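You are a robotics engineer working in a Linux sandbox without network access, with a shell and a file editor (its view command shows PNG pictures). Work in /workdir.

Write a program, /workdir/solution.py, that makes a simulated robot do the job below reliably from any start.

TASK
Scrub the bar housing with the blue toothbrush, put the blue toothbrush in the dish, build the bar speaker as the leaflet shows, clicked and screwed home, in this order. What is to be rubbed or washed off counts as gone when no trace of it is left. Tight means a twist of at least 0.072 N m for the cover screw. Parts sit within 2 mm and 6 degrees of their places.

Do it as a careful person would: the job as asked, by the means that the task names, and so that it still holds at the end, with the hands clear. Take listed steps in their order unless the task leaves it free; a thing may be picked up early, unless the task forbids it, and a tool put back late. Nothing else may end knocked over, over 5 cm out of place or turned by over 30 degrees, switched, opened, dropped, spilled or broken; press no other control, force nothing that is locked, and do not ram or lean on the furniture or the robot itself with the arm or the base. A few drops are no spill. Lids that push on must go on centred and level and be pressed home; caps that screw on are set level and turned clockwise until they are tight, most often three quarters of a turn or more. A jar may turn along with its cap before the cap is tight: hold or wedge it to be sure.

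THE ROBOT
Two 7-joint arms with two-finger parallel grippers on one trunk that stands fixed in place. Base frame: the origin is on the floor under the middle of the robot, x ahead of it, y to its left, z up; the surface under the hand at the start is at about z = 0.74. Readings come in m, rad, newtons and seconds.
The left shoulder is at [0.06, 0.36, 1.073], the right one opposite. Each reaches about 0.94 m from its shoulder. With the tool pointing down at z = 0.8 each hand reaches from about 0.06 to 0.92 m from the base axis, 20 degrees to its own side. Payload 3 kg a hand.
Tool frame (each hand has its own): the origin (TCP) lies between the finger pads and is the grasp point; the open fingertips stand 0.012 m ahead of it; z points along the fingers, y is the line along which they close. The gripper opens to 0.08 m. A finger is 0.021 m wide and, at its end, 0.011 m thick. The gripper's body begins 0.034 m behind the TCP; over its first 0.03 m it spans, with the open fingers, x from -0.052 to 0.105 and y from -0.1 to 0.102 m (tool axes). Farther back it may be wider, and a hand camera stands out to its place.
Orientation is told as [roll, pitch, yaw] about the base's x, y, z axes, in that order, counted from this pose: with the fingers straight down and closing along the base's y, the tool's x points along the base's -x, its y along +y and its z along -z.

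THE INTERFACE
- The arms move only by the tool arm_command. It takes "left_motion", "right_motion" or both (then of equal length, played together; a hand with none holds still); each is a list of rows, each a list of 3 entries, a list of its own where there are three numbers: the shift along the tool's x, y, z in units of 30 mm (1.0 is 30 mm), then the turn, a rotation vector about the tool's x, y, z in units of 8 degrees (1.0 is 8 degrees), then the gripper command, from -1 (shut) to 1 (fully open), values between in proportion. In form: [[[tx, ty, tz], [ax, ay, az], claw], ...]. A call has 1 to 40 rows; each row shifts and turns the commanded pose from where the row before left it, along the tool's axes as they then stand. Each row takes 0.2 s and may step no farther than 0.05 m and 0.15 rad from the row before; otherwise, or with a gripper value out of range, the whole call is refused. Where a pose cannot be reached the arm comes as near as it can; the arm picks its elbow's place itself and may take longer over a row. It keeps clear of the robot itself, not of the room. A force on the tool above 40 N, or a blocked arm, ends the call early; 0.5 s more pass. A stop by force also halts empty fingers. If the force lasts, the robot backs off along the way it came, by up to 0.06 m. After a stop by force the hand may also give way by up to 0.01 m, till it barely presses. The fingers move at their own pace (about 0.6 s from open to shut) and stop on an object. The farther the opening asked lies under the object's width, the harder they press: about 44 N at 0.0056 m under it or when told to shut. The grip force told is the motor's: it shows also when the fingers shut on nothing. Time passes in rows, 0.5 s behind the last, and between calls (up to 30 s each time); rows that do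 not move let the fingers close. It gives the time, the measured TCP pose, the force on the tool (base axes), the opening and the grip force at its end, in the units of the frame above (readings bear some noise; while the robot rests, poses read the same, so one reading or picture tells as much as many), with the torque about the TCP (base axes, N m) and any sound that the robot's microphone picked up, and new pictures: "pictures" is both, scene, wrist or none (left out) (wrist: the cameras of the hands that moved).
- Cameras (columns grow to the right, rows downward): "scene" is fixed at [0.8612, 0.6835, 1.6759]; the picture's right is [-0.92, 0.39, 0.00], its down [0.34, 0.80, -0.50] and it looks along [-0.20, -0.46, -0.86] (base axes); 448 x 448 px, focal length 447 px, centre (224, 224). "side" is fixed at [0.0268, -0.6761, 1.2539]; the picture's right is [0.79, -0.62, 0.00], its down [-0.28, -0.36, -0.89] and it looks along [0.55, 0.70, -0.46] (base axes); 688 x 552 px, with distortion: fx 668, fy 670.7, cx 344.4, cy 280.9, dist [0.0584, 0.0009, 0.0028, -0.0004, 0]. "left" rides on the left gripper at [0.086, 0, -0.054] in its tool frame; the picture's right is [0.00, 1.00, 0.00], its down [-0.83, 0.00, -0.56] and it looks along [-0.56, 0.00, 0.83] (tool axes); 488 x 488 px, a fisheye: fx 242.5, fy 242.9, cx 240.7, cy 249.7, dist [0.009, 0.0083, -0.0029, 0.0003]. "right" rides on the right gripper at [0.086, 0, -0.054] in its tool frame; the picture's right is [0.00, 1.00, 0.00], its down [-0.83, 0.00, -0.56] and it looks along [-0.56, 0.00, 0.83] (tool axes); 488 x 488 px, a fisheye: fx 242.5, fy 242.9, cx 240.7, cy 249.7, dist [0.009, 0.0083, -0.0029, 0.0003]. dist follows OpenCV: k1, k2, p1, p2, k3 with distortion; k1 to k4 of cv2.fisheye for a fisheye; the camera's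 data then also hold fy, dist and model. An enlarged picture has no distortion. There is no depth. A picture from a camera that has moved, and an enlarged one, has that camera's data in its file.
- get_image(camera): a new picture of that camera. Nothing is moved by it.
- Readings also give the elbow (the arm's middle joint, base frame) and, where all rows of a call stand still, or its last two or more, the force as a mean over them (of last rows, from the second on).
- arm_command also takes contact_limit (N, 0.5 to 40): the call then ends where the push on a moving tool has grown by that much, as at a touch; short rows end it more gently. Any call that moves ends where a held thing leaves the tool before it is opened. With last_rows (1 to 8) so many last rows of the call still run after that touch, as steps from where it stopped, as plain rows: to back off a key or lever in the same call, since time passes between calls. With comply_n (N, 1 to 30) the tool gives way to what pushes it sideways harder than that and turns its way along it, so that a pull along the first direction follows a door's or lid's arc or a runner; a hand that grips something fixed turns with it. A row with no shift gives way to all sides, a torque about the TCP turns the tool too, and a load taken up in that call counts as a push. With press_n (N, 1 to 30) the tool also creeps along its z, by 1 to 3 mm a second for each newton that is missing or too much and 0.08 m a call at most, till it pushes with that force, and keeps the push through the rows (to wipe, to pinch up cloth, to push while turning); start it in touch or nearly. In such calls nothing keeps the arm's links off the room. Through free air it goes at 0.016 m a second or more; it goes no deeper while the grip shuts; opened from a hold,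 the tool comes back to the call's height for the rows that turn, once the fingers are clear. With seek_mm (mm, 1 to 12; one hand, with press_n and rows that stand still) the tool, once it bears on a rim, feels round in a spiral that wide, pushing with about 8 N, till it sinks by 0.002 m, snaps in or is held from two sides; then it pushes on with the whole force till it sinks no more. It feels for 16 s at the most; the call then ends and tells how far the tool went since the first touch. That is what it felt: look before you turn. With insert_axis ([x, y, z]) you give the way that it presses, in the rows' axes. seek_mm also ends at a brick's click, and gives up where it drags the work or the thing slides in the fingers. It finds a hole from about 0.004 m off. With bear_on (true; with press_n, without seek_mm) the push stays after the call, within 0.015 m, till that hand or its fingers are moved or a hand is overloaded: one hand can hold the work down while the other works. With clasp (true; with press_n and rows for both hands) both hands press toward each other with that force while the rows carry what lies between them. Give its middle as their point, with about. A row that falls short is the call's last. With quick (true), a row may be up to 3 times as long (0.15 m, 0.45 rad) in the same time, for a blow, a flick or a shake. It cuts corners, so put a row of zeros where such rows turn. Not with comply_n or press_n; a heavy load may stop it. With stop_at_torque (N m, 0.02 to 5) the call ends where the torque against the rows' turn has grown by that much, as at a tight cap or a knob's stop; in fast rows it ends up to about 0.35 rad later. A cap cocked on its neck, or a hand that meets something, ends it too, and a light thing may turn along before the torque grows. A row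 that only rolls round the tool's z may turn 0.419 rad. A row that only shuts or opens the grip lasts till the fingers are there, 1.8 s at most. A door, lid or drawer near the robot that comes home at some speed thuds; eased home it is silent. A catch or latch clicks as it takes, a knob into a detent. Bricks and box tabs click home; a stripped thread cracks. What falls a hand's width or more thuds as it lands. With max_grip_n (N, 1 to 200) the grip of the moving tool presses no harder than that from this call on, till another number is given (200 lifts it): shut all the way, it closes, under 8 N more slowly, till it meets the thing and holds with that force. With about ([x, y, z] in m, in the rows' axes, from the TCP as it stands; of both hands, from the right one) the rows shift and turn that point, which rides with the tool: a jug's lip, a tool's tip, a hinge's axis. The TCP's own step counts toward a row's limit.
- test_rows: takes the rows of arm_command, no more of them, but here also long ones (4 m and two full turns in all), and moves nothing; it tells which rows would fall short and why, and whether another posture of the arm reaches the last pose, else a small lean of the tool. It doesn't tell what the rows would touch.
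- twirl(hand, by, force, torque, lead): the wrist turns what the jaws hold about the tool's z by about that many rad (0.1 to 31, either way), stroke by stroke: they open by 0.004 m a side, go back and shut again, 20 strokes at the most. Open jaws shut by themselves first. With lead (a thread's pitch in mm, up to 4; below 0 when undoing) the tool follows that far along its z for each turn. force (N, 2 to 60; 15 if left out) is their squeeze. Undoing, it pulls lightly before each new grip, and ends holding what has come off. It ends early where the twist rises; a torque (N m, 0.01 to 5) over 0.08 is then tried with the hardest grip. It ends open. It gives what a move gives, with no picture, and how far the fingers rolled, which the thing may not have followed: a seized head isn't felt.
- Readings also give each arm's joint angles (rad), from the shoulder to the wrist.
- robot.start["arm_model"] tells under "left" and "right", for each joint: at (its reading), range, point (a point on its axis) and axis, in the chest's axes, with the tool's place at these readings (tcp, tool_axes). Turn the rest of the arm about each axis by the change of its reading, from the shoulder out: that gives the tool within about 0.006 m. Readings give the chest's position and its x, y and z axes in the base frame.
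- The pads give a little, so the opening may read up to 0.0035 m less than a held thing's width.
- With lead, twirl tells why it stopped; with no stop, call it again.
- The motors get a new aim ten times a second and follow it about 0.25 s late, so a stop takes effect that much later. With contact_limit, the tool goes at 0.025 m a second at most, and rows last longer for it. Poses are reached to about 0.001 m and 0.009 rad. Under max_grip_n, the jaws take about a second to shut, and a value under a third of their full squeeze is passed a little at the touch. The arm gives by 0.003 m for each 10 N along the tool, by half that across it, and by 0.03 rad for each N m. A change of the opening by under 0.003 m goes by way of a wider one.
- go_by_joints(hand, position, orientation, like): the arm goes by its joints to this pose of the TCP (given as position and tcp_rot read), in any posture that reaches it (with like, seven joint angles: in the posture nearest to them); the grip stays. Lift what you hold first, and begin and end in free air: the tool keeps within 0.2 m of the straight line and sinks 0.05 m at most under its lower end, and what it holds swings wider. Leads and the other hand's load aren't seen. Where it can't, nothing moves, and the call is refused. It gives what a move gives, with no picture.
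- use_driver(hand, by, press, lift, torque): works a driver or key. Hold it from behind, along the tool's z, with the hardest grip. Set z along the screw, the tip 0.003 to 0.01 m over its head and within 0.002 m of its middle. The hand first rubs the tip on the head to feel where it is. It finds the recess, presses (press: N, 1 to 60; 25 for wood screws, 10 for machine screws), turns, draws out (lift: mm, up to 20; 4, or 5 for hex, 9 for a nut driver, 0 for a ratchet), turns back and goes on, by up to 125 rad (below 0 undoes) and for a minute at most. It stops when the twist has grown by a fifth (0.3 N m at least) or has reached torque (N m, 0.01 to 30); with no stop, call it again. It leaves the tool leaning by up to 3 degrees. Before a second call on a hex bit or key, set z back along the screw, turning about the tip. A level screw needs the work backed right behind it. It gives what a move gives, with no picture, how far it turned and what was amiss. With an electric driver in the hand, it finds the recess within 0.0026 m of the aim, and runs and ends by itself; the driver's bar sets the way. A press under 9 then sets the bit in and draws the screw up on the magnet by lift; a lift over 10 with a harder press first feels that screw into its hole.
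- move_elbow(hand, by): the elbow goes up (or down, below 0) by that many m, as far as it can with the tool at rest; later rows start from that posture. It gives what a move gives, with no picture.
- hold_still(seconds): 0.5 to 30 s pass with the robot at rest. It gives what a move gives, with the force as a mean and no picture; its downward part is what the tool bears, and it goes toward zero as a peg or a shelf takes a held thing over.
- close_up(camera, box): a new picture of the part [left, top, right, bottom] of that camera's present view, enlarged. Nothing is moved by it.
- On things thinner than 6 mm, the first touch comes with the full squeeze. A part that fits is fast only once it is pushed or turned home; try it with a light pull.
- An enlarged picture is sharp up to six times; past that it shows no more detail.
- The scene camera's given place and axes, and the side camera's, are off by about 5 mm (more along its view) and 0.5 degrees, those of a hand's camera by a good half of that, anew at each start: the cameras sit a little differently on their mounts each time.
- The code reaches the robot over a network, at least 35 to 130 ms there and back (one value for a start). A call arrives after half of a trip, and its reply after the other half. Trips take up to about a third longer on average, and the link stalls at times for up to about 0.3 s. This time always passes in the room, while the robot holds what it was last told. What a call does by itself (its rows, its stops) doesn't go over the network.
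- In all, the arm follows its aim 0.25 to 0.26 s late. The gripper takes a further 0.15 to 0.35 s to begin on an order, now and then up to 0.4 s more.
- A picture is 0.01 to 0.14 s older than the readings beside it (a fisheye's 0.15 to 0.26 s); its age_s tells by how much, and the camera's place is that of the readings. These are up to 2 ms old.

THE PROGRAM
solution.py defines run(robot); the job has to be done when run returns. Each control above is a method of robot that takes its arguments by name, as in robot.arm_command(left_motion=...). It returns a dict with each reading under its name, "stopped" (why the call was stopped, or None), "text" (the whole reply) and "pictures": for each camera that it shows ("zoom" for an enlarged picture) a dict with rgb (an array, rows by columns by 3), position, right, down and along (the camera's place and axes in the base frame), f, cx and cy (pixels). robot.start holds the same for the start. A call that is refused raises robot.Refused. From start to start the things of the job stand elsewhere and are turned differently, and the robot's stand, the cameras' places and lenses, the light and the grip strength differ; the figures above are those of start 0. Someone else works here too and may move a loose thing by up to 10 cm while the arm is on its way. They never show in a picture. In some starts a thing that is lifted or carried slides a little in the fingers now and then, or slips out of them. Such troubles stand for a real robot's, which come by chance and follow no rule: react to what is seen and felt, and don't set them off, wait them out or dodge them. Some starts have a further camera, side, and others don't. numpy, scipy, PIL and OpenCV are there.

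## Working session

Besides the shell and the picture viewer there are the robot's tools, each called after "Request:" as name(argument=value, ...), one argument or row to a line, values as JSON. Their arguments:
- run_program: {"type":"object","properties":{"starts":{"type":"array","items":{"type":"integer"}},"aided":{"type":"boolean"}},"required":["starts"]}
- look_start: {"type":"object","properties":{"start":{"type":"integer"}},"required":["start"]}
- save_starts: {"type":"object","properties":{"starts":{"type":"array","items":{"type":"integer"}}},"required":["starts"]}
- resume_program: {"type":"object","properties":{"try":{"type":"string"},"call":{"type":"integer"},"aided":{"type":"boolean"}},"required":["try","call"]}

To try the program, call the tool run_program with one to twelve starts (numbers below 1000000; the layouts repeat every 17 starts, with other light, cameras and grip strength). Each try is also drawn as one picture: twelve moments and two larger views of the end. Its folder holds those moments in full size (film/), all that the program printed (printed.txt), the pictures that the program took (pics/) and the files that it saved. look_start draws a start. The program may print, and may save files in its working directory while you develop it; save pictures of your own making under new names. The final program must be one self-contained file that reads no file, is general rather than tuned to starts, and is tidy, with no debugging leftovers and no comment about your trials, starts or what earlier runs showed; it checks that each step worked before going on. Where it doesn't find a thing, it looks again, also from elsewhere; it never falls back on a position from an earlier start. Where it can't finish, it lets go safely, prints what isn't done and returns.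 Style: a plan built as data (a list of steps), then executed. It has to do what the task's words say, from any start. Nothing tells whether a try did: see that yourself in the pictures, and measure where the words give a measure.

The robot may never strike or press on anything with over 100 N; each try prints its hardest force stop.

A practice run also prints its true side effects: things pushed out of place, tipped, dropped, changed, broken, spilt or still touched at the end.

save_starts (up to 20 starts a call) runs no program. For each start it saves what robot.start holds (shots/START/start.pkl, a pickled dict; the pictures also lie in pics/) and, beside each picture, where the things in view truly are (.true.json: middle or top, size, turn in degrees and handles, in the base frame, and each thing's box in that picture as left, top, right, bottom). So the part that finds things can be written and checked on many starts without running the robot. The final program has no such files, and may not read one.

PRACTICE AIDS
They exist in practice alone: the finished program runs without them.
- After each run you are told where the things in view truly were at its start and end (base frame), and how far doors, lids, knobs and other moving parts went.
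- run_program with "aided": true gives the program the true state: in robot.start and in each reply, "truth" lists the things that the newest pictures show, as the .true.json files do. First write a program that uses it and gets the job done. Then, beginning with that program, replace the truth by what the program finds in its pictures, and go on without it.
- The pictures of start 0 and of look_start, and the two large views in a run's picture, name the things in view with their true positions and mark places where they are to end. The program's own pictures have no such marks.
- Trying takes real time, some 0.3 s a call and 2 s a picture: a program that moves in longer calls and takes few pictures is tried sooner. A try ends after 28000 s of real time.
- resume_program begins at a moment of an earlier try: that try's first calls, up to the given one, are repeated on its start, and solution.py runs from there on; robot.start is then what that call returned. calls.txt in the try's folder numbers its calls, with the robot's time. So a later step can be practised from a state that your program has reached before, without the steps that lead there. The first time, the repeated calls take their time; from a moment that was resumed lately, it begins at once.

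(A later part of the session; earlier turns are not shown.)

Request:
run_program(
  starts=[30,42,46,43,48,19,62,40,35,39],
)

```text
start 30: the program ran to its end; ended at 694 s after 344 calls; force stops 0; side effects: none; picture: runs/068_start30/film.png
truly, at the start (base frame, m): blue toothbrush middle [0.81, 0.179, 0.758], turned -90.0 degrees; bar housing middle [0.565, 0.02, 0.764], turned -90.0 degrees; bar dish top [0.825, -0.065, 0.744], turned -90.0 degrees; bar cover middle [0.688, 0.073, 0.754], turned -91.0 degrees; driver gasket middle [0.534, 0.419, 0.752], turned -82.0 degrees; bar driver middle [0.712, 0.472, 0.753], turned -86.0 degrees; bass tube middle [0.864, 0.445, 0.755], turned -99.0 degrees; driver gasket middle [0.53, 0.319, 0.752], turned -90.0 degrees; bar driver middle [0.643, 0.349, 0.753], turned -172.0 degrees; bass tube middle [0.801, 0.368, 0.755], turned 102.0 degrees; bar battery middle [0.755, -0.499, 0.749], turned 157.0 degrees; main board middle [0.5, -0.263, 0.754], turned 113.0 degrees; driver clamp middle [0.911, 0.297, 0.751], turned 39.0 degrees; rubber foot middle [0.65, -0.509, 0.747], turned 123.0 degrees; driver clamp middle [0.731, 0.365, 0.751], turned 93.0 degrees; rubber foot middle [0.686, -0.222, 0.748], turned 124.0 degrees
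truly, at the end (base frame, m): blue toothbrush middle [0.81, 0.179, 0.758], turned -90.0 degrees; bar housing middle [0.565, 0.021, 0.764], turned -91.0 degrees; bar dish top [0.825, -0.065, 0.744], turned -90.0 degrees; bar cover middle [0.565, 0.021, 0.785], turned -91.0 degrees; driver gasket middle [0.534, 0.419, 0.752], turned -82.0 degrees; bar driver middle [0.712, 0.472, 0.753], turned -86.0 degrees; bass tube middle [0.864, 0.445, 0.755], turned -99.0 degrees; driver gasket middle [0.53, 0.319, 0.752], turned -90.0 degrees; bar driver middle [0.643, 0.349, 0.753], turned -172.0 degrees; bass tube middle [0.801, 0.368, 0.755], turned 102.0 degrees; bar battery middle [0.755, -0.499, 0.749], turned 157.0 degrees; main board middle [0.5, -0.263, 0.754], turned 113.0 degrees; driver clamp middle [0.911, 0.297, 0.751], turned 39.0 degrees; rubber foot middle [0.567, 0.202, 0.801], turned -178.0 degrees; driver clamp middle [0.731, 0.365, 0.751], turned 93.0 degrees; rubber foot middle [0.563, -0.16, 0.801], turned 89.0 degrees
calls 344 sim 693.5 real 1536

start 42: the program ran to its end; ended at 636 s after 332 calls; force stops 0; side effects: none; picture: runs/068_start42/film.png
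truly, at the start (base frame, m): blue toothbrush middle [0.66, 0.229, 0.758], turned -90.0 degrees; bar housing middle [0.415, 0.07, 0.764], turned -90.0 degrees; bar dish top [0.675, -0.015, 0.744], turned -90.0 degrees; bar cover middle [0.569, 0.05, 0.754], turned -90.0 degrees; driver gasket middle [0.38, 0.461, 0.752], turned -90.0 degrees; bar driver middle [0.518, 0.537, 0.753], turned 41.0 degrees; bass tube middle [0.71, 0.288, 0.755], turned -102.0 degrees; driver gasket middle [0.384, 0.368, 0.752], turned -88.0 degrees; bar driver middle [0.494, 0.392, 0.753], turned -110.0 degrees; bass tube middle [0.438, 0.506, 0.755], turned 83.0 degrees; bar battery middle [0.351, -0.297, 0.749], turned -76.0 degrees; main board middle [0.425, -0.443, 0.747], turned 118.0 degrees; driver clamp middle [0.325, 0.49, 0.751], turned 94.0 degrees; rubber foot middle [0.464, -0.169, 0.749], turned -177.0 degrees; driver clamp middle [0.596, 0.439, 0.751], turned 52.0 degrees; rubber foot middle [0.423, -0.279, 0.747], turned -30.0 degrees
truly, at the end (base frame, m): blue toothbrush middle [0.66, 0.229, 0.758], turned -90.0 degrees; bar housing middle [0.414, 0.068, 0.764], turned -90.0 degrees; bar dish top [0.675, -0.015, 0.744], turned -90.0 degrees; bar cover middle [0.414, 0.068, 0.785], turned -90.0 degrees; driver gasket middle [0.38, 0.461, 0.752], turned -90.0 degrees; bar driver middle [0.518, 0.537, 0.753], turned 41.0 degrees; bass tube middle [0.71, 0.288, 0.755], turned -102.0 degrees; driver gasket middle [0.384, 0.368, 0.752], turned -88.0 degrees; bar driver middle [0.494, 0.392, 0.753], turned -110.0 degrees; bass tube middle [0.438, 0.506, 0.755], turned 83.0 degrees; bar battery middle [0.351, -0.297, 0.749], turned -76.0 degrees; main board middle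 [0.425, -0.443, 0.747], turned 118.0 degrees; driver clamp middle [0.325, 0.49, 0.751], turned 94.0 degrees; rubber foot middle [0.414, -0.113, 0.801], turned -4.0 degrees; driver clamp middle [0.596, 0.439, 0.751], turned 52.0 degrees; rubber foot middle [0.414, 0.249, 0.801], turned 15.0 degrees
calls 332 sim 635.6 real 1430

start 46: the program ran to its end; ended at 696 s after 351 calls; force stops 0; side effects: none; picture: runs/068_start46/film.png
truly, at the start (base frame, m): blue toothbrush middle [0.71, 0.179, 0.758], turned -90.0 degrees; bar housing middle [0.465, 0.02, 0.764], turned -90.0 degrees; bar dish top [0.725, -0.065, 0.744], turned -90.0 degrees; bar cover middle [0.589, 0.012, 0.754], turned -90.0 degrees; driver gasket middle [0.432, 0.409, 0.752], turned -88.0 degrees; bar driver middle [0.586, 0.383, 0.753], turned 77.0 degrees; bass tube middle [0.76, 0.286, 0.755], turned 31.0 degrees; driver gasket middle [0.43, 0.319, 0.752], turned -90.0 degrees; bar driver middle [0.848, 0.314, 0.753], turned 40.0 degrees; bass tube middle [0.663, 0.264, 0.755], turned -81.0 degrees; bar battery middle [0.496, -0.279, 0.749], turned 27.0 degrees; main board middle [0.695, -0.452, 0.747], turned -21.0 degrees; driver clamp middle [0.371, 0.256, 0.751], turned -78.0 degrees; rubber foot middle [0.432, -0.222, 0.749], turned 178.0 degrees; driver clamp middle [0.584, 0.491, 0.751], turned 105.0 degrees; rubber foot middle [0.526, -0.347, 0.747], turned -44.0 degrees
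truly, at the end (base frame, m): blue toothbrush middle [0.71, 0.179, 0.758], turned -90.0 degrees; bar housing middle [0.465, 0.019, 0.764], turned -90.0 degrees; bar dish top [0.725, -0.065, 0.744], turned -90.0 degrees; bar cover middle [0.465, 0.02, 0.785], turned -90.0 degrees; driver gasket middle [0.432, 0.409, 0.752], turned -88.0 degrees; bar driver middle [0.586, 0.383, 0.753], turned 77.0 degrees; bass tube middle [0.76, 0.286, 0.755], turned 31.0 degrees; driver gasket middle [0.43, 0.319, 0.752], turned -90.0 degrees; bar driver middle [0.848, 0.314, 0.753], turned 40.0 degrees; bass tube middle [0.663, 0.264, 0.755], turned -81.0 degrees; bar battery middle [0.496, -0.279, 0.749], turned 27.0 degrees; main board middle [0.695, -0.452, 0.747], turned -21.0 degrees; driver clamp middle [0.371, 0.256, 0.751], turned -78.0 degrees; rubber foot middle [0.464, -0.161, 0.801], turned 41.0 degrees; driver clamp middle [0.584, 0.491, 0.751], turned 105.0 degrees; rubber foot middle [0.466, 0.201, 0.801], turned 2.0 degrees
/workdir/dev/wrap.py:39: UserWarning: Gimbal lock detected. Setting third angle to zero since it is not possible to uniquely determine all angles.
  if after: after(r,*a,**k)
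calls 351 sim 695.6 real 1424

start 43: the program ran to its end; ended at 736 s after 343 calls; force stops 0; side effects: none; picture: runs/068_start43/film.png
truly, at the start (base frame, m): blue toothbrush middle [0.76, 0.229, 0.758], turned -90.0 degrees; bar housing middle [0.515, 0.07, 0.764], turned -90.0 degrees; bar dish top [0.775, -0.015, 0.744], turned -90.0 degrees; bar cover middle [0.639, 0.066, 0.754], turned -92.0 degrees; driver gasket middle [0.485, 0.469, 0.752], turned -87.0 degrees; bar driver middle [0.86, 0.437, 0.753], turned -103.0 degrees; bass tube middle [0.435, 0.239, 0.755], turned -177.0 degrees; driver gasket middle [0.48, 0.369, 0.752], turned -90.0 degrees; bar driver middle [0.477, 0.552, 0.753], turned -13.0 degrees; bass tube middle [0.832, 0.31, 0.755], turned 59.0 degrees; bar battery middle [0.549, -0.464, 0.749], turned 43.0 degrees; main board middle [0.509, -0.271, 0.753], turned 86.0 degrees; driver clamp middle [0.615, 0.456, 0.751], turned -97.0 degrees; rubber foot middle [0.588, -0.254, 0.747], turned -125.0 degrees; driver clamp middle [0.676, 0.327, 0.751], turned -39.0 degrees; rubber foot middle [0.64, -0.164, 0.747], turned -11.0 degrees
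truly, at the end (base frame, m): blue toothbrush middle [0.76, 0.229, 0.758], turned -90.0 degrees; bar housing middle [0.514, 0.07, 0.764], turned -90.0 degrees; bar dish top [0.775, -0.015, 0.744], turned -90.0 degrees; bar cover middle [0.514, 0.07, 0.785], turned -90.0 degrees; driver gasket middle [0.485, 0.469, 0.752], turned -87.0 degrees; bar driver middle [0.86, 0.437, 0.753], turned -103.0 degrees; bass tube middle [0.435, 0.239, 0.755], turned -177.0 degrees; driver gasket middle [0.48, 0.369, 0.752], turned -90.0 degrees; bar driver middle [0.477, 0.552, 0.753], turned -13.0 degrees; bass tube middle [0.832, 0.31, 0.755], turned 59.0 degrees; bar battery middle [0.549, -0.464, 0.749], turned 43.0 degrees; main board middle [0.513, 0.07, 0.773], turned -90.0 degrees; driver clamp middle [0.615, 0.456, 0.751], turned -97.0 degrees; rubber foot middle [0.514, 0.251, 0.801], turned -79.0 degrees; driver clamp middle [0.676, 0.327, 0.751], turned -39.0 degrees; rubber foot middle [0.513, -0.111, 0.801], turned -12.0 degrees
calls 343 sim 736.4 real 1644

start 48: the program ran to its end; ended at 1088 s after 506 calls; force stops 0; side effects: bar tools power is still touched; picture: runs/068_start48/film.png
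truly, at the start (base frame, m): blue toothbrush middle [0.81, 0.129, 0.758], turned -90.0 degrees; bar housing middle [0.565, -0.03, 0.764], turned -90.0 degrees; bar dish top [0.825, -0.115, 0.744], turned -90.0 degrees; bar cover middle [0.701, -0.004, 0.754], turned -94.0 degrees; driver gasket middle [0.53, 0.361, 0.752], turned -90.0 degrees; bar driver middle [0.677, 0.423, 0.753], turned -138.0 degrees; bass tube middle [0.84, 0.311, 0.755], turned 23.0 degrees; driver gasket middle [0.533, 0.271, 0.752], turned -92.0 degrees; bar driver middle [0.861, 0.397, 0.753], turned -109.0 degrees; bass tube middle [0.586, 0.21, 0.755], turned 83.0 degrees; bar battery middle [0.57, -0.578, 0.749], turned -105.0 degrees; main board middle [0.558, -0.498, 0.747], turned -76.0 degrees; driver clamp middle [0.669, 0.301, 0.751], turned -39.0 degrees; rubber foot middle [0.574, -0.394, 0.747], turned 78.0 degrees; driver clamp middle [0.565, 0.441, 0.751], turned -179.0 degrees; rubber foot middle [0.48, -0.318, 0.747], turned -157.0 degrees
truly, at the end (base frame, m): blue toothbrush middle [0.81, 0.129, 0.758], turned -90.0 degrees; bar housing middle [0.564, -0.029, 0.764], turned -90.0 degrees; bar dish top [0.825, -0.115, 0.744], turned -90.0 degrees; bar cover middle [0.564, -0.029, 0.785], turned -90.0 degrees; driver gasket middle [0.53, 0.361, 0.752], turned -90.0 degrees; bar driver middle [0.677, 0.423, 0.753], turned -138.0 degrees; bass tube middle [0.84, 0.311, 0.755], turned 23.0 degrees; driver gasket middle [0.533, 0.271, 0.752], turned -92.0 degrees; bar driver middle [0.861, 0.397, 0.753], turned -109.0 degrees; bass tube middle [0.586, 0.21, 0.755], turned 83.0 degrees; bar battery middle [0.57, -0.578, 0.749], turned -105.0 degrees; main board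 middle [0.558, -0.498, 0.747], turned -76.0 degrees; driver clamp middle [0.669, 0.301, 0.751], turned -39.0 degrees; rubber foot middle [0.574, -0.394, 0.747], turned 78.0 degrees; driver clamp middle [0.565, 0.441, 0.751], turned -179.0 degrees; rubber foot middle [0.48, -0.318, 0.747], turned -157.0 degrees
time cap at 22
calls 506 sim 1088.3 real 2102

start 19: the program ran to its end; ended at 1190 s after 578 calls; force stops 0; side effects: bar screw1 is still touched; picture: runs/068_start19/film.png
truly, at the start (base frame, m): blue toothbrush middle [0.81, 0.129, 0.758], turned -90.0 degrees; bar housing middle [0.565, -0.03, 0.764], turned -90.0 degrees; bar dish top [0.825, -0.115, 0.744], turned -90.0 degrees; bar cover middle [0.697, -0.032, 0.754], turned -94.0 degrees; driver gasket middle [0.53, 0.361, 0.752], turned -90.0 degrees; bar driver middle [0.625, 0.407, 0.753], turned 110.0 degrees; bass tube middle [0.741, 0.275, 0.755], turned 152.0 degrees; driver gasket middle [0.531, 0.272, 0.752], turned -82.0 degrees; bar driver middle [0.656, 0.304, 0.753], turned -62.0 degrees; bass tube middle [0.726, 0.392, 0.755], turned 98.0 degrees; bar battery middle [0.602, -0.383, 0.749], turned -131.0 degrees; main board middle [0.518, -0.284, 0.756], turned 107.0 degrees; driver clamp middle [0.697, 0.217, 0.751], turned -29.0 degrees; rubber foot middle [0.609, -0.477, 0.747], turned -50.0 degrees; driver clamp middle [0.905, 0.289, 0.751], turned -32.0 degrees; rubber foot middle [0.567, -0.564, 0.747], turned 35.0 degrees
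truly, at the end (base frame, m): blue toothbrush middle [0.81, 0.129, 0.758], turned -90.0 degrees; bar housing middle [0.565, -0.031, 0.764], turned -91.0 degrees; bar dish top [0.825, -0.115, 0.744], turned -90.0 degrees; bar cover middle [0.565, -0.031, 0.785], turned -91.0 degrees; driver gasket middle [0.53, 0.361, 0.752], turned -90.0 degrees; bar driver middle [0.625, 0.407, 0.753], turned 110.0 degrees; bass tube middle [0.741, 0.275, 0.755], turned 152.0 degrees; driver gasket middle [0.531, 0.272, 0.752], turned -82.0 degrees; bar driver middle [0.656, 0.304, 0.753], turned -62.0 degrees; bass tube middle [0.726, 0.392, 0.755], turned 98.0 degrees; bar battery middle [0.602, -0.383, 0.749], turned -131.0 degrees; main board middle [0.518, -0.284, 0.756], turned 107.0 degrees; driver clamp middle [0.697, 0.217, 0.751], turned -29.0 degrees; rubber foot middle [0.609, -0.477, 0.747], turned -50.0 degrees; driver clamp middle [0.905, 0.289, 0.751], turned -32.0 degrees; rubber foot middle [0.567, -0.564, 0.747], turned 35.0 degrees
/workdir/dev/wrap.py:39: UserWarning: Gimbal lock detected. Setting third angle to zero since it is not possible to uniquely determine all angles.
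  if after: after(r,*a,**k)
time cap at 22
calls 578 sim 1190.2 real 2100

start 62: the program ran to its end; ended at 1089 s after 441 calls; force stops 0; side effects: bar tools power is still touched; picture: runs/068_start62/film.png
truly, at the start (base frame, m): blue toothbrush middle [0.86, 0.179, 0.758], turned -90.0 degrees; bar housing middle [0.615, 0.02, 0.764], turned -90.0 degrees; bar dish top [0.875, -0.065, 0.744], turned -90.0 degrees; bar cover middle [0.749, 0.002, 0.754], turned -88.0 degrees; driver gasket middle [0.579, 0.411, 0.752], turned -86.0 degrees; bar driver middle [0.829, 0.343, 0.753], turned -18.0 degrees; bass tube middle [0.767, 0.447, 0.755], turned 117.0 degrees; driver gasket middle [0.578, 0.317, 0.752], turned -97.0 degrees; bar driver middle [0.7, 0.373, 0.753], turned 128.0 degrees; bass tube middle [0.906, 0.464, 0.755], turned -124.0 degrees; bar battery middle [0.642, -0.25, 0.749], turned -163.0 degrees; main board middle [0.556, -0.268, 0.755], turned 15.0 degrees; driver clamp middle [0.821, 0.491, 0.751], turned -101.0 degrees; rubber foot middle [0.537, -0.462, 0.747], turned 95.0 degrees; driver clamp middle [0.663, 0.489, 0.751], turned 52.0 degrees; rubber foot middle [0.653, -0.442, 0.747], turned 40.0 degrees
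truly, at the end (base frame, m): blue toothbrush middle [0.867, -0.052, 0.749], turned -94.0 degrees; bar housing middle [0.614, 0.02, 0.764], turned -90.0 degrees; bar dish top [0.875, -0.065, 0.744], turned -90.0 degrees; bar cover middle [0.749, 0.002, 0.754], turned -88.0 degrees; driver gasket middle [0.579, 0.411, 0.752], turned -86.0 degrees; bar driver middle [0.829, 0.343, 0.753], turned -18.0 degrees; bass tube middle [0.767, 0.447, 0.755], turned 117.0 degrees; driver gasket middle [0.578, 0.317, 0.752], turned -97.0 degrees; bar driver middle [0.7, 0.373, 0.753], turned 128.0 degrees; bass tube middle [0.906, 0.464, 0.755], turned -124.0 degrees; bar battery middle [0.642, -0.25, 0.749], turned -163.0 degrees; main board middle [0.613, 0.02, 0.773], turned -90.0 degrees; driver clamp middle [0.821, 0.491, 0.751], turned -101.0 degrees; rubber foot middle [0.537, -0.462, 0.747], turned 95.0 degrees; driver clamp middle [0.663, 0.489, 0.751], turned 52.0 degrees; rubber foot middle [0.653, -0.442, 0.747], turned 40.0 degrees
time cap at 10
calls 441 sim 1088.7 real 2101

start 40: the program ran to its end; ended at 1262 s after 543 calls; force stops 0; side effects: bar tools power is still touched; picture: runs/068_start40/film.png
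truly, at the start (base frame, m): blue toothbrush middle [0.66, 0.229, 0.758], turned -90.0 degrees; bar housing middle [0.415, 0.07, 0.764], turned -90.0 degrees; bar dish top [0.675, -0.015, 0.744], turned -90.0 degrees; bar cover middle [0.548, 0.06, 0.754], turned -86.0 degrees; driver gasket middle [0.383, 0.466, 0.752], turned -88.0 degrees; bar driver middle [0.771, 0.37, 0.753], turned 33.0 degrees; bass tube middle [0.655, 0.531, 0.755], turned -2.0 degrees; driver gasket middle [0.38, 0.369, 0.752], turned -90.0 degrees; bar driver middle [0.579, 0.519, 0.753], turned -99.0 degrees; bass tube middle [0.476, 0.498, 0.755], turned 105.0 degrees; bar battery middle [0.446, -0.41, 0.749], turned -110.0 degrees; main board middle [0.42, -0.282, 0.747], turned 140.0 degrees; driver clamp middle [0.546, 0.399, 0.751], turned 80.0 degrees; rubber foot middle [0.567, -0.303, 0.747], turned -57.0 degrees; driver clamp middle [0.621, 0.443, 0.751], turned -22.0 degrees; rubber foot middle [0.351, -0.363, 0.747], turned -53.0 degrees
truly, at the end (base frame, m): blue toothbrush middle [0.495, 0.007, 0.773], turned 180.0 degrees; bar housing middle [0.414, 0.07, 0.764], turned -90.0 degrees; bar dish top [0.675, -0.015, 0.744], turned -90.0 degrees; bar cover middle [0.548, 0.06, 0.754], turned -86.0 degrees; driver gasket middle [0.383, 0.466, 0.752], turned -88.0 degrees; bar driver middle [0.771, 0.37, 0.753], turned 33.0 degrees; bass tube middle [0.655, 0.531, 0.755], turned -2.0 degrees; driver gasket middle [0.38, 0.369, 0.752], turned -90.0 degrees; bar driver middle [0.579, 0.519, 0.753], turned -99.0 degrees; bass tube middle [0.476, 0.498, 0.755], turned 105.0 degrees; bar battery middle [0.446, -0.41, 0.749], turned -110.0 degrees; main board middle [0.42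, -0.282, 0.747], turned 140.0 degrees; driver clamp middle [0.546, 0.399, 0.751], turned 80.0 degrees; rubber foot middle [0.567, -0.303, 0.747], turned -57.0 degrees; driver clamp middle [0.621, 0.443, 0.751], turned -22.0 degrees; rubber foot middle [0.351, -0.363, 0.747], turned -53.0 degrees
FAILED at 2 scrub the housing
time cap at 3
calls 543 sim 1261.5 real 2104

start 35: the program ran to its end; ended at 1014 s after 474 calls; force stops 3, the hardest at 40 N; side effects: bar tools power is still touched; picture: runs/068_start35/film.png
truly, at the start (base frame, m): blue toothbrush middle [0.66, 0.229, 0.758], turned -90.0 degrees; bar housing middle [0.415, 0.07, 0.764], turned -90.0 degrees; bar dish top [0.675, -0.015, 0.744], turned -90.0 degrees; bar cover middle [0.57, 0.107, 0.754], turned -88.0 degrees; driver gasket middle [0.38, 0.464, 0.752], turned -95.0 degrees; bar driver middle [0.55, 0.426, 0.753], turned 97.0 degrees; bass tube middle [0.558, 0.347, 0.755], turned -127.0 degrees; driver gasket middle [0.38, 0.374, 0.752], turned -85.0 degrees; bar driver middle [0.762, 0.361, 0.753], turned 6.0 degrees; bass tube middle [0.695, 0.556, 0.755], turned -91.0 degrees; bar battery middle [0.434, -0.24, 0.749], turned 22.0 degrees; main board middle [0.354, -0.262, 0.755], turned -170.0 degrees; driver clamp middle [0.655, 0.458, 0.751], turned -80.0 degrees; rubber foot middle [0.436, -0.399, 0.747], turned -37.0 degrees; driver clamp middle [0.481, 0.538, 0.751], turned -124.0 degrees; rubber foot middle [0.592, -0.409, 0.747], turned 82.0 degrees
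truly, at the end (base frame, m): blue toothbrush middle [0.66, 0.229, 0.758], turned -90.0 degrees; bar housing middle [0.416, 0.069, 0.764], turned -90.0 degrees; bar dish top [0.675, -0.015, 0.744], turned -90.0 degrees; bar cover middle [0.416, 0.068, 0.785], turned -90.0 degrees; driver gasket middle [0.38, 0.464, 0.752], turned -95.0 degrees; bar driver middle [0.55, 0.426, 0.753], turned 97.0 degrees; bass tube middle [0.558, 0.347, 0.755], turned -127.0 degrees; driver gasket middle [0.38, 0.374, 0.752], turned -85.0 degrees; bar driver middle [0.762, 0.361, 0.753], turned 6.0 degrees; bass tube middle [0.695, 0.556, 0.755], turned -91.0 degrees; bar battery middle [0.434, -0.24, 0.749], turned 22.0 degrees; main board middle [0.354, -0.262, 0.755], turned -170.0 degrees; driver clamp middle [0.655, 0.458, 0.751], turned -80.0 degrees; rubber foot middle [0.436, -0.399, 0.747], turned -37.0 degrees; driver clamp middle [0.481, 0.538, 0.751], turned -124.0 degrees; rubber foot middle [0.592, -0.409, 0.747], turned 82.0 degrees
time cap at 25
calls 474 sim 1013.6 real 2130

start 39: the program ran to its end; ended at 709 s after 358 calls; force stops 0; side effects: none; picture: runs/068_start39/film.png
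truly, at the start (base frame, m): blue toothbrush middle [0.76, 0.229, 0.758], turned -90.0 degrees; bar housing middle [0.515, 0.07, 0.764], turned -90.0 degrees; bar dish top [0.775, -0.015, 0.744], turned -90.0 degrees; bar cover middle [0.659, 0.055, 0.754], turned -86.0 degrees; driver gasket middle [0.484, 0.471, 0.752], turned -91.0 degrees; bar driver middle [0.586, 0.468, 0.753], turned -28.0 degrees; bass tube middle [0.745, 0.479, 0.755], turned 170.0 degrees; driver gasket middle [0.48, 0.369, 0.752], turned -90.0 degrees; bar driver middle [0.565, 0.372, 0.753], turned -64.0 degrees; bass tube middle [0.451, 0.56, 0.755], turned 78.0 degrees; bar battery middle [0.547, -0.389, 0.749], turned -48.0 degrees; main board middle [0.452, -0.23, 0.754], turned -73.0 degrees; driver clamp middle [0.69, 0.346, 0.751], turned 4.0 degrees; rubber foot middle [0.804, -0.329, 0.747], turned -21.0 degrees; driver clamp middle [0.644, 0.575, 0.751], turned 179.0 degrees; rubber foot middle [0.575, -0.185, 0.747], turned -106.0 degrees
truly, at the end (base frame, m): blue toothbrush middle [0.76, 0.229, 0.758], turned -90.0 degrees; bar housing middle [0.514, 0.071, 0.764], turned -90.0 degrees; bar dish top [0.775, -0.015, 0.744], turned -90.0 degrees; bar cover middle [0.514, 0.071, 0.785], turned -90.0 degrees; driver gasket middle [0.484, 0.471, 0.752], turned -91.0 degrees; bar driver middle [0.586, 0.468, 0.753], turned -28.0 degrees; bass tube middle [0.745, 0.479, 0.755], turned 170.0 degrees; driver gasket middle [0.48, 0.369, 0.752], turned -90.0 degrees; bar driver middle [0.565, 0.372, 0.753], turned -64.0 degrees; bass tube middle [0.451, 0.56, 0.755], turned 78.0 degrees; bar battery middle [0.547, -0.389, 0.749], turned -48.0 degrees; main board middle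 [0.514, 0.071, 0.773], turned -90.0 degrees; driver clamp middle [0.69, 0.346, 0.751], turned 4.0 degrees; rubber foot middle [0.515, 0.252, 0.801], turned 91.0 degrees; driver clamp middle [0.644, 0.575, 0.751], turned 179.0 degrees; rubber foot middle [0.513, -0.11, 0.801], turned -91.0 degrees
calls 358 sim 708.9 real 1507
```

```bash
cd /workdir; for s in 30 42 46 43 48 19 62 40 35 39; do echo "== $s"; grep "STEP\|SETBACK\|PROBE\|Traceback" runs/068_start$s/log.txt | cut -c1-170; done
```

```text
== 30
   0    0    0 STEP 0 look around
  64  135  825 STEP 16 fit the cover
 101  223  919 STEP 17 fit the rubber foot
 129  277  983 STEP 18 fit the rubber foot
 140  302 1017   PROBE [ 686.1 -210.9   33.   173.6  -22.1  -81.3] [0.7, 1.5, 1.0] [-120.0, -60.0, 110.0]
 142  308 1021   PROBE [ 687.  -210.8   32.   174.3  -22.3  -81.6] [-0.3, 1.5, 5.3] [-130.0, -300.0, 110.0]
 143  308 1022 SETBACK a finger met something beside the rubber foot
 154  334 1058   PROBE [ 688.6 -215.2   28.1  167.6  -31.3  -78.4] [-0.5, -0.6, 0.5] [50.0, 20.0, 40.0]
 156  340 1069   PROBE [ 689.5 -215.8   22.9  167.5  -30.7  -77.8] [0.7, -1.0, 4.0] [180.0, 390.0, 230.0]
 177  369 1111 STEP 19 fit the screw
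 187  391 1141   PROBE [ 539.5 -335.2   28.  -180.    -0.2 -135.1] [-0.2, 0.1, -0.4] [-10.0, -20.0, -20.0]
 189  397 1145   PROBE [ 539.6 -335.2   27.9 -179.8   -0.3 -135.1] [-2.1, -1.0, 5.8] [-80.0, -10.0, -40.0]
 190  398 1146 SETBACK a finger met something beside the screw
 219  442 1214 STEP 20 fit the screw
 250  494 1280 STEP 21 fit the screw
 281  551 1351 STEP 22 fit the screw
 292  587 1398 SETBACK the screw is no longer where it was seen
== 42
   0    0    0 STEP 0 look around
  68  145  787 STEP 16 fit the cover
 106  238  895 STEP 17 fit the rubber foot
 133  286  951 STEP 18 fit the rubber foot
 166  358 1046 SETBACK the rubber foot does not sit in its place
 195  401 1101 STEP 19 fit the screw
 224  448 1164 STEP 20 fit the screw
 231  460 1185 SETBACK the screw is no longer where it was seen
 270  529 1291 STEP 21 fit the screw
 301  585 1363 STEP 22 fit the screw
== 46
   0    0    0 STEP 0 look around
  65  127  631 STEP 16 fit the cover
 102  219  757 STEP 17 fit the rubber foot
 131  275  855 STEP 18 fit the rubber foot
 163  338  946 SETBACK the rubber foot does not sit in its place
 188  376  993 STEP 19 fit the screw
 217  421 1050 STEP 20 fit the screw
 246  467 1111 STEP 21 fit the screw
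 261  508 1158 SETBACK the screw slipped out of the fingers
 323  650 1365 STEP 22 fit the screw
== 43
   0    0    0 STEP 0 look around
  64  143  802 STEP 7 fit the main board
  95  225  889 STEP 10 fit the blue plug
 181  425 1221 STEP 16 fit the cover
 217  482 1308 STEP 17 fit the rubber foot
 247  538 1383 STEP 18 fit the rubber foot
 258  563 1420 SETBACK a finger met something beside the rubber foot
 272  595 1466 SETBACK a finger met something beside the rubber foot
 310  673 1568 SETBACK a finger met something beside the rubber foot
== 48
   0    0    0 STEP 0 look around
  67  146  796 STEP 16 fit the cover
 104  233  895 STEP 19 fit the screw
 180  384 1101 STEP 20 fit the screw
 187  400 1123 SETBACK the screw is no longer where it was seen
 225  462 1210 STEP 21 fit the screw
 235  487 1240 SETBACK a finger met something beside the screw
 264  536 1296 STEP 22 fit the screw
 392  836 1732 SETBACK the screw is not to be seen
 407  877 1789 SETBACK the right hand met something on its way down
== 19
   0    0    0 STEP 0 look around
  70  152  805 STEP 16 fit the cover
 108  246  902 STEP 19 fit the screw
 138  295  959 STEP 20 fit the screw
 170  350 1029 STEP 21 fit the screw
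 183  377 1058 SETBACK the screw slipped out of the fingers
 221  450 1166 STEP 22 fit the screw
 406  854 1723 SETBACK the screw slipped out of the fingers
 560 1154 2061 SETBACK neither hand can bring the screw to its place
== 62
   0    0    0 STEP 0 look around
  67  145  815 STEP 1 find the dirt
  67  145  822 STEP 2 scrub the housing
 128  351 1031 STEP 3 put the toothbrush in the dish
 144  392 1072 STEP 7 fit the main board
 174  442 1133 STEP 10 fit the blue plug
 222  548 1307 SETBACK the left hand finds no place to look from
 279  689 1516 SETBACK the left hand finds no place to look from
 375  929 1881 SETBACK the blue plug is not to be seen
== 40
   0    0    0 STEP 0 look around
  65  133  795 STEP 1 find the dirt
  65  133  799 STEP 2 scrub the housing
 105  266  928 SETBACK the toothbrush slipped out of the fingers
 140  344 1032 SETBACK the right arm did not get through: stopped in row 6 (right hand): the held thing left the tool; the commanded pose is now the measured one
 217  530 1276 SETBACK the toothbrush is not to be seen
 290  678 1455 SETBACK the toothbrush is not to be seen
 372  873 1673 SETBACK the toothbrush is not to be seen
 441 1039 1859 SETBACK the toothbrush is not to be seen
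 441 1039 1859 STEP 3 put the toothbrush in the dish
 518 1213 2049 SETBACK the toothbrush is not to be seen
== 35
   0    0    0 STEP 0 look around
  65  132  825 STEP 16 fit the cover
 104  220  917 STEP 19 fit the screw
 137  281  988 STEP 20 fit the screw
 148  316 1037 SETBACK a finger met something beside the screw
 161  357 1076 SETBACK a finger met something beside the screw
 349  737 1733 STEP 21 fit the screw
 381  789 1797 STEP 22 fit the screw
 412  846 1865 STEP 23 tighten a cover screw
 445  921 1977 STEP 24 tighten a cover screw
 465  977 2069 STEP 25 tighten a cover screw
== 39
   0    0    0 STEP 0 look around
  64  138  732 STEP 7 fit the main board
  95  217  814 STEP 10 fit the blue plug
 125  268  911 STEP 16 fit the cover
 160  324  982 STEP 17 fit the rubber foot
 168  354 1017 SETBACK the rubber foot is no longer where it was seen
 207  444 1139 STEP 18 fit the rubber foot
 237  492 1221 STEP 19 fit the screw
 269  553 1309 STEP 20 fit the screw
 298  608 1376 STEP 21 fit the screw
 329  660 1446 STEP 22 fit the screw
```

```bash
cd /workdir; awk '/STEP 2/{f=1} f' runs/068_start40/log.txt | grep -v "hol r\|hol l\|pic v" | cut -c1-230 | sed -n 1,95p
```

```text
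  65  133  799 STEP 2 scrub the housing
  66  166  815    . arm l 12 [716.3 230.8 159.2] [ 0.  24.1  0.2] F [0.3 0.4 0.2] o80.0 q5,49,8 
  68  167  819   search toothbrush | [660.3 229.    9.8   0.1   0.    0.1] e0.85 c0.94 q0.76 v022
  68  167  819   grasp toothbrush left [  0.   31.1  14.9   0.  -12.  -90. ] open 22 cost 5.2
  69  171  821    . arm l 1 [716.2 230.6 159.1] [ 0.  24.1  0.2] F [ 0.9 -0.3 -0.6] o23.2 q5,49,8 
  70  174  824    . arm l 13 [659.9 259.5  64.9] [  0.  -11.7 -90.2] F [ 0.3  0.4 -0.4] o23.2 q-20,37,27 
  72  176  828   fit toothbrush [660.  229.2  10.4   0.4   0.1   0.2] d [-0.3  0.2  0.6  0.3  0.   0.1] e0.74 c0.93 o0.93 n1415  v022 v023
  73  177  829    . arm l 1 [660.1 260.   56.1] [  0.  -11.7 -90.1] F [-0.1 -0.5 -0.1] o23.2 q-19,39,27 
  74  179  831    . arm l 7 conta=4 [659.8 260.4  25.3] [  0.  -11.7 -90.1] F [ 0.4 -0.5  0. ] o23.2 q-18,42,25 
  75  180  832    . arm l 1 [659.8 260.4  25.3] [  0.  -11.7 -90.1] F [-0.3 -0.5  0.2] o12.5 q-18,42,25 
  77  188  841    . arm l 28 [469.3   9.4 166. ] [   0.3   44.9 -179.7] F [-0.1  0.2 -0.4] o12.5 q59,10,-17 
  78  189  843    . arm l 2 conta=6 [470.    8.7 157.4] [   0.3   44.8 -179.6] F [-0.4  0.6  0.2] o12.5 q59,12,-17 
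  80  190  847   fit toothbrush [468.9   8.4 120.2  62.2  -0.4 -89.6] d [ 3.7 -0.1 -2.9 -0.1 -5.3  0.3] e0.68 c0.65 o0.70 n490  v024
  81  192  849    . arm l 2 [469.5   9.2 156.8] [  0.2  39.6 179.7] F [0.1 0.1 0.2] o12.5 q57,12,-17 
  82  193  850    . arm l 5 conta=3 [469.4   8.8 134.2] [  0.2  39.7 179.7] F [ 0.   0.6 -0.5] o12.5 q57,15,-16 
  83  195  853    . arm l 11 conta=2 [469.3   9.  128.2] [  0.2  39.6 179.7] F [0.2 0.3 0.4] o12.5 q57,16,-16 TOUCH
  84  204  864    . arm l 40 [495.   9. 129.] [ -0.2  39.3 179.5] F [1.4 0.8 8. ] o12.4 q55,19,-16 
  85  213  874    . arm l 40 [447.6   9.1 128.9] [  0.   40.  179.8] F [ 5.1 -0.9  7.7] o12.4 q57,14,-14 
  86  219  882    . arm l 29 [470.1  11.1 148.5] [ -0.1  39.7 179.6] F [-0.3  0.   0.9] o12.0 q57,13,-17 
  87  221  884    . arm l 5 [468.7  26.3 160.5] [ -0.6  39.7 179.7] F [-0.3 -0.3 -0.1] o12.0 q56,10,-17 
  88  221  885    . arm l 1 conta=6 [468.8  26.9 159. ] [ -0.5  39.7 179.7] F [-0.5  0.2 -1.5] o12.0 q56,10,-17 
  90  223  889   fit toothbrush [464.3  27.1 122.2  56.7   0.5 -89.8] d [-0.1  0.2  0.1  0.3  0.4 -0.1] e0.64 c0.74 o1.00 n560  v025
  91  224  890    . arm l 2 [468.8  26.9 158.9] [   0.1   39.9 -179.9] F [ 0.3  0.7 -0.6] o12.0 q56,10,-17 
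  92  226  892    . arm l 5 conta=3 [469.6  26.7 134.5] [   0.1   39.9 -180. ] F [-0.4 -0.3 -0.3] o12.0 q56,14,-17 
  93  228  893    . arm l 12 conta=2 [469.8  26.6 128.6] [   0.1   39.9 -179.9] F [ 0.9 -0.5  0.8] o12.0 q56,15,-17 TOUCH
  94  237  902    . arm l 40 [495.8  26.3 130.4] [  -0.1   39.7 -180. ] F [ 0.9  1.1 10.7] o12.0 q53,17,-16 
  95  245  909    . arm l 40 [447.6  26.6 130.4] [   0.1   40.4 -179.7] F [ 4.1 -0.2  9.2] o12.0 q56,12,-14 
  96  252  915    . arm l 29 [468.4  27.  148.8] [  -0.1   40.  -179.9] F [ 0.2 -0.3 -0.8] o12.0 q54,11,-14 
  97  253  917    . arm l 5 [468.6   8.6 169.1] [  -0.1   40.1 -180. ] F [ 0.2  0.2 -0.2] o12.0 q55,10,-13 
  98  254  918    . arm l 2 conta=6 [469.    9.1 160.1] [  -0.1   40.1 -180. ] F [ 0.7 -0.1 -0.5] o12.0 q54,11,-13 
 100  256  921   fit toothbrush [464.3   9.1 123.4  56.2   0.3 -89.8] d [-0.4 -0.1  0.2  0.1  0.9 -0. ] e0.60 c0.67 o1.00 n570  v026
 101  257  922    . arm l 2 [469.    9.2 159.9] [   0.5   41.2 -179.6] F [ 0.  -0.4 -0.3] o12.0 q55,11,-13 
 102  259  923    . arm l 6 conta=3 [468.3   8.9 135.5] [   0.6   41.2 -179.6] F [-0.4  0.   0.1] o12.0 q58,15,-17 
 103  261  925    . arm l 12 conta=2 [468.3   8.8 130.7] [   0.5   41.2 -179.6] F [-0.4 -0.2  0.2] o12.0 q58,16,-17 TOUCH
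 104  265  928    . arm l 40 [479.6   9.1 128.5] [   0.6   41.2 -179.6] F [-1.4 -0.4 -0.4] o0.0 q56,17,-15  stopped in row 17 (left hand): the held thing left the tool; the commanded pose is now the measured one
 105  266  928    . arm l 1 [479.8   8.7 128.5] [   0.6   41.3 -179.6] F [ 0.1  0.9 -0.1] o14.2 q56,17,-15 
 105  266  928 SETBACK the toothbrush slipped out of the fingers
 106  272  932    . arm l 24 [510.7 612.1 313.3] [-0.3  0.2 -0.1] F [-0.3  0.6  0.8] o14.2 q27,-7,-54 
 107  274  933    . go_ l 0 [510.3 612.6 313.7] [-0.3  0.1 -0.2] F [ 0.1  0.8 -0.7] o14.2 q-14,-4,-16 
 108  279  936    . arm r 22 [496.5  58.5 234.6] [ 0.1 24.6 60.2] F [0.9 0.1 0.8] o79.9 q31,31,18 
 110  281  944   search toothbrush | [488.5   7.3  -0.   -0.   -0.  -90. ] e0.68 c0.74 q0.32 v027
 110  281  944   grasp toothbrush right none
 110  281  944   grasp toothbrush left none
 111  290  949    . arm r 17 [ 458.2 -441.9  151.1] [ 0.2 24.5 60.1] F [0.3 1.1 0.4] o79.9 q-1,1,-4 
 113  291  953   grasp toothbrush right none
 113  291  953   grasp toothbrush left none
 114  296  957    . arm r 17 [ 608.5 -223.   289.8] [-0.2 -5.8  0. ] F [ 0.5 -0.1 -0.4] o79.9 q9,3,5 
 117  302  962    . arm r 13 [ 620.8 -236.3  290.5] [ 0.3 -5.8 89.9] F [-0.3  0.   0.9] o79.9 q3,6,8 
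 119  303  966   fit tool block [ 620.  -265.2    0.    -0.     0.1    0. ] d [-0.   0.1  0.  -0.   0.   0.1] e0.70 c0.94 o1.00 n1315  v029 v030
 119  303  968   fit electric driver [ 620.2 -222.8    6.2   -0.1   -0.4    0. ] d [ 0.1  0.4  0.2 -0.  -0.5  0. ] e0.78 c0.80 o1.00 n1570  v029 v030
 119  303  969   grasp electric driver right [  0.   0. 191.   0.  -0.  90.] open 51 cost 2.4
 120  306  971    . arm r 1 [ 620.8 -236.2  290.6] [ 0.3 -5.8 89.8] F [ 0.1 -0.1 -0.4] o51.0 q3,6,8 
 121  307  972    . arm r 3 [ 618.5 -222.2  254.2] [-0.2  0.1 90.2] F [-0.4  0.   0. ] o51.0 q6,10,8 
 122  308  973    . arm r 4 conta=6 [ 619.  -223.3  237.5] [-0.1  0.  90.2] F [ 0.4  0.3 -0.2] o51.0 q6,11,8 
 124  310  978   fit electric driver [ 620.1 -222.6    6.5   -0.    -0.4    0.1] d [-0.1  0.3  0.3  0.1 -0.   0. ] e0.77 c0.74 o0.88 n2833  v029 v030 v031
 125  312  979    . arm r 1 [ 619.  -223.5  228.2] [-0.2  0.  90.2] F [ 0.2 -0.6  0.1] o51.0 q6,12,8 
 126  314  980    . arm r 7 conta=4 [ 618.7 -222.9  196.6] [-0.1  0.  90.2] F [0.  0.5 0.3] o51.0 q6,14,8 
 127  316  982    . arm r 1 [ 618.6 -222.8  196.8] [-0.2  0.  90.2] F [-0.6  0.3  0.2] o41.9 q6,14,8 
 128  317  986   grasp toothbrush right none
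 128  317  986   grasp toothbrush left none
 129  323 1002    . arm r 8 [ 620.1 -222.9  276.8] [ 0.3  0.2 89.7] F [-0.8  0.2 -2.9] o41.9 q6,8,8 
 130  324 1003    . arm r 3 conta=6 [ 620.2 -223.1  266.1] [ 0.3  0.2 89.7] F [ 0.4  0.2 -3.1] o41.9 q6,9,8 
 132  325 1007   fit electric driver [ 620.7 -224.4   75.7   -0.3   -0.1   -0.1] d [ 1.5 -0.6 -0.1 -0.1 -0.4  0.2] e0.74 c0.59 o1.00 n1179  v032
 132  325 1007   fit tool block [ 620.  -265.     0.    -0.     0.1    0. ] d [-0.   0.3  0.   0.  -0.   0. ] e0.80 c0.94 o1.00 n760  v032
 133  327 1010    . arm r 2 [ 620.2 -223.1  265.9] [ 0.8  0.4 89.7] F [-1.   0.3 -4.1] o41.9 q6,9,8 
 134  328 1011    . arm r 2 conta=3 [ 621.1 -221.1  261.7] [ 0.8  0.4 89.7] F [-0.1  0.1 -3.2] o41.9 q6,10,8 
 135  335 1021    . arm r 35 conta=3 [ 620.9 -221.5  197.6] [ 0.8  0.4 89.7] F [-0.2 -0.2 -3.5] o41.9 q6,15,8 TOUCH
 136  338 1024    . arm r 8 press=3 [ 621.2 -221.4  197.6] [ 0.9  0.4 89.7] F [-0.1  1.3 -1.3] o41.9 q6,15,8 
 138  340 1027    . arm r 1 [ 620.4 -221.4  196.4] [ 0.4  0.3 89.7] F [0.3 1.1 0.6] o47.6 q6,15,8 
 139  342 1029    . arm r 2 [ 620.4 -222.   249.2] [ 0.5  0.2 89.8] F [ 0.4  0.1 -4.1] o46.4 q6,10,9 
 140  344 1032    . arm r 16 [ 609.9 -258.4  260.3] [ 0.3 -0.1 81.2] F [-0.5 -2.6  0.8] o59.3 q4,7,7  stopped in row 6 (right hand): the held thing left the tool; the commanded pose is now the measured one
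 140  344 1032 SETBACK the right arm did not get through: stopped in row 6 (right hand): the held thing left the tool; the commanded pose is now the measured one
 141  348 1035    . arm r 19 [516.1 -40.1 147.6] [ -0.3  23.9 -60. ] F [0.1 0.2 0.1] o44.8 q20,19,11 
 143  350 1041   search toothbrush | [491.3   6.7  10.8  -0.1  -0.  -90.4] e0.68 c0.83 q0.33 v033
 143  350 1042   grasp toothbrush right none
 143  350 1042   grasp toothbrush left none
 144  357 1047    . arm r 17 [ 463.3 -538.7  151.6] [ -0.2  23.9 -59.9] F [-0.1  0.  -0.4] o44.8 q-12,10,-17 
 146  359 1052   grasp toothbrush right none
 146  359 1052   grasp toothbrush left none
 147  363 1055    . arm r 11 [ 613.4 -210.2  289.9] [ -0.4  -6.2 -59.5] F [-1.1  0.4  0.8] o44.8 q13,6,4 
 150  367 1059    . arm r 5 [ 608.3 -216.8  291.9] [ -0.3  -5.9 -29.5] F [ 0.3 -0.5  0.8] o44.8 q11,4,5 
 152  368 1062   fit tool block [ 620.1 -265.2    0.    -0.     0.1    0. ] d [ 0.1 -0.2  0.  -0.   0.  -0. ] e0.52 c0.93 o1.00 n1595  v035 v036
 152  368 1063   fit electric driver [ 619.9 -223.6    6.2   -1.4    0.    -2.8] d [-0.2 -0.4  0.2 -1.4 -0.  -2.9] e0.79 c0.86 o1.00 n1790  v035 v036
 152  368 1063   grasp electric driver right [  0.   0. 191.   0.  -0.  90.] open 51 cost 7.8
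 153  371 1065    . arm r 1 [ 608.4 -216.7  291.9] [ -0.4  -5.9 -29.6] F [-0.2 -0.1  0.1] o51.0 q11,4,5 
 154  375 1068    . arm r 16 [ 620.2 -218.8  255.8] [ 0.1  1.6 87.6] F [-0.3 -0.1 -0.1] o51.0 q4,10,11 
 155  376 1069    . arm r 4 conta=6 [ 619.9 -218.8  237.4] [ 0.1  1.6 87.5] F [-0.2 -0.1 -0.3] o51.0 q4,12,11 
 157  378 1074   fit electric driver [ 619.6 -223.7    6.5   -1.5    0.2   -2.4] d [-0.3 -0.1  0.3 -0.1  0.1  0.4] e0.76 c0.78 o0.88 n3048  v035 v036 v037
 158  380 1075    . arm r 1 [ 620.1 -218.9  227.2] [ 0.5  1.8 88. ] F [-0.1 -0.1  0.1] o51.0 q4,13,11 
 159  382 1076    . arm r 6 conta=4 [ 620.5 -218.4  197.1] [ 0.5  1.8 88. ] F [-0.2  0.4 -0.7] o51.0 q4,15,10 
 160  383 1078    . arm r 1 [ 620.5 -218.4  197.2] [ 0.5  1.8 88. ] F [0.1 0.3 0.6] o41.9 q4,15,10 
 161  384 1080   grasp toothbrush right none
 161  384 1080   grasp toothbrush left none
 162  390 1092    . arm r 8 [ 620.1 -223.1  277. ] [ 0.   0.5 87.4] F [-0.1  0.6 -4.6] o41.9 q3,8,11 
 163  392 1094    . arm r 3 conta=6 [ 620.5 -222.8  267. ] [ 0.   0.5 87.4] F [-0.2  1.2 -3.7] o41.9 q3,9,11 
```

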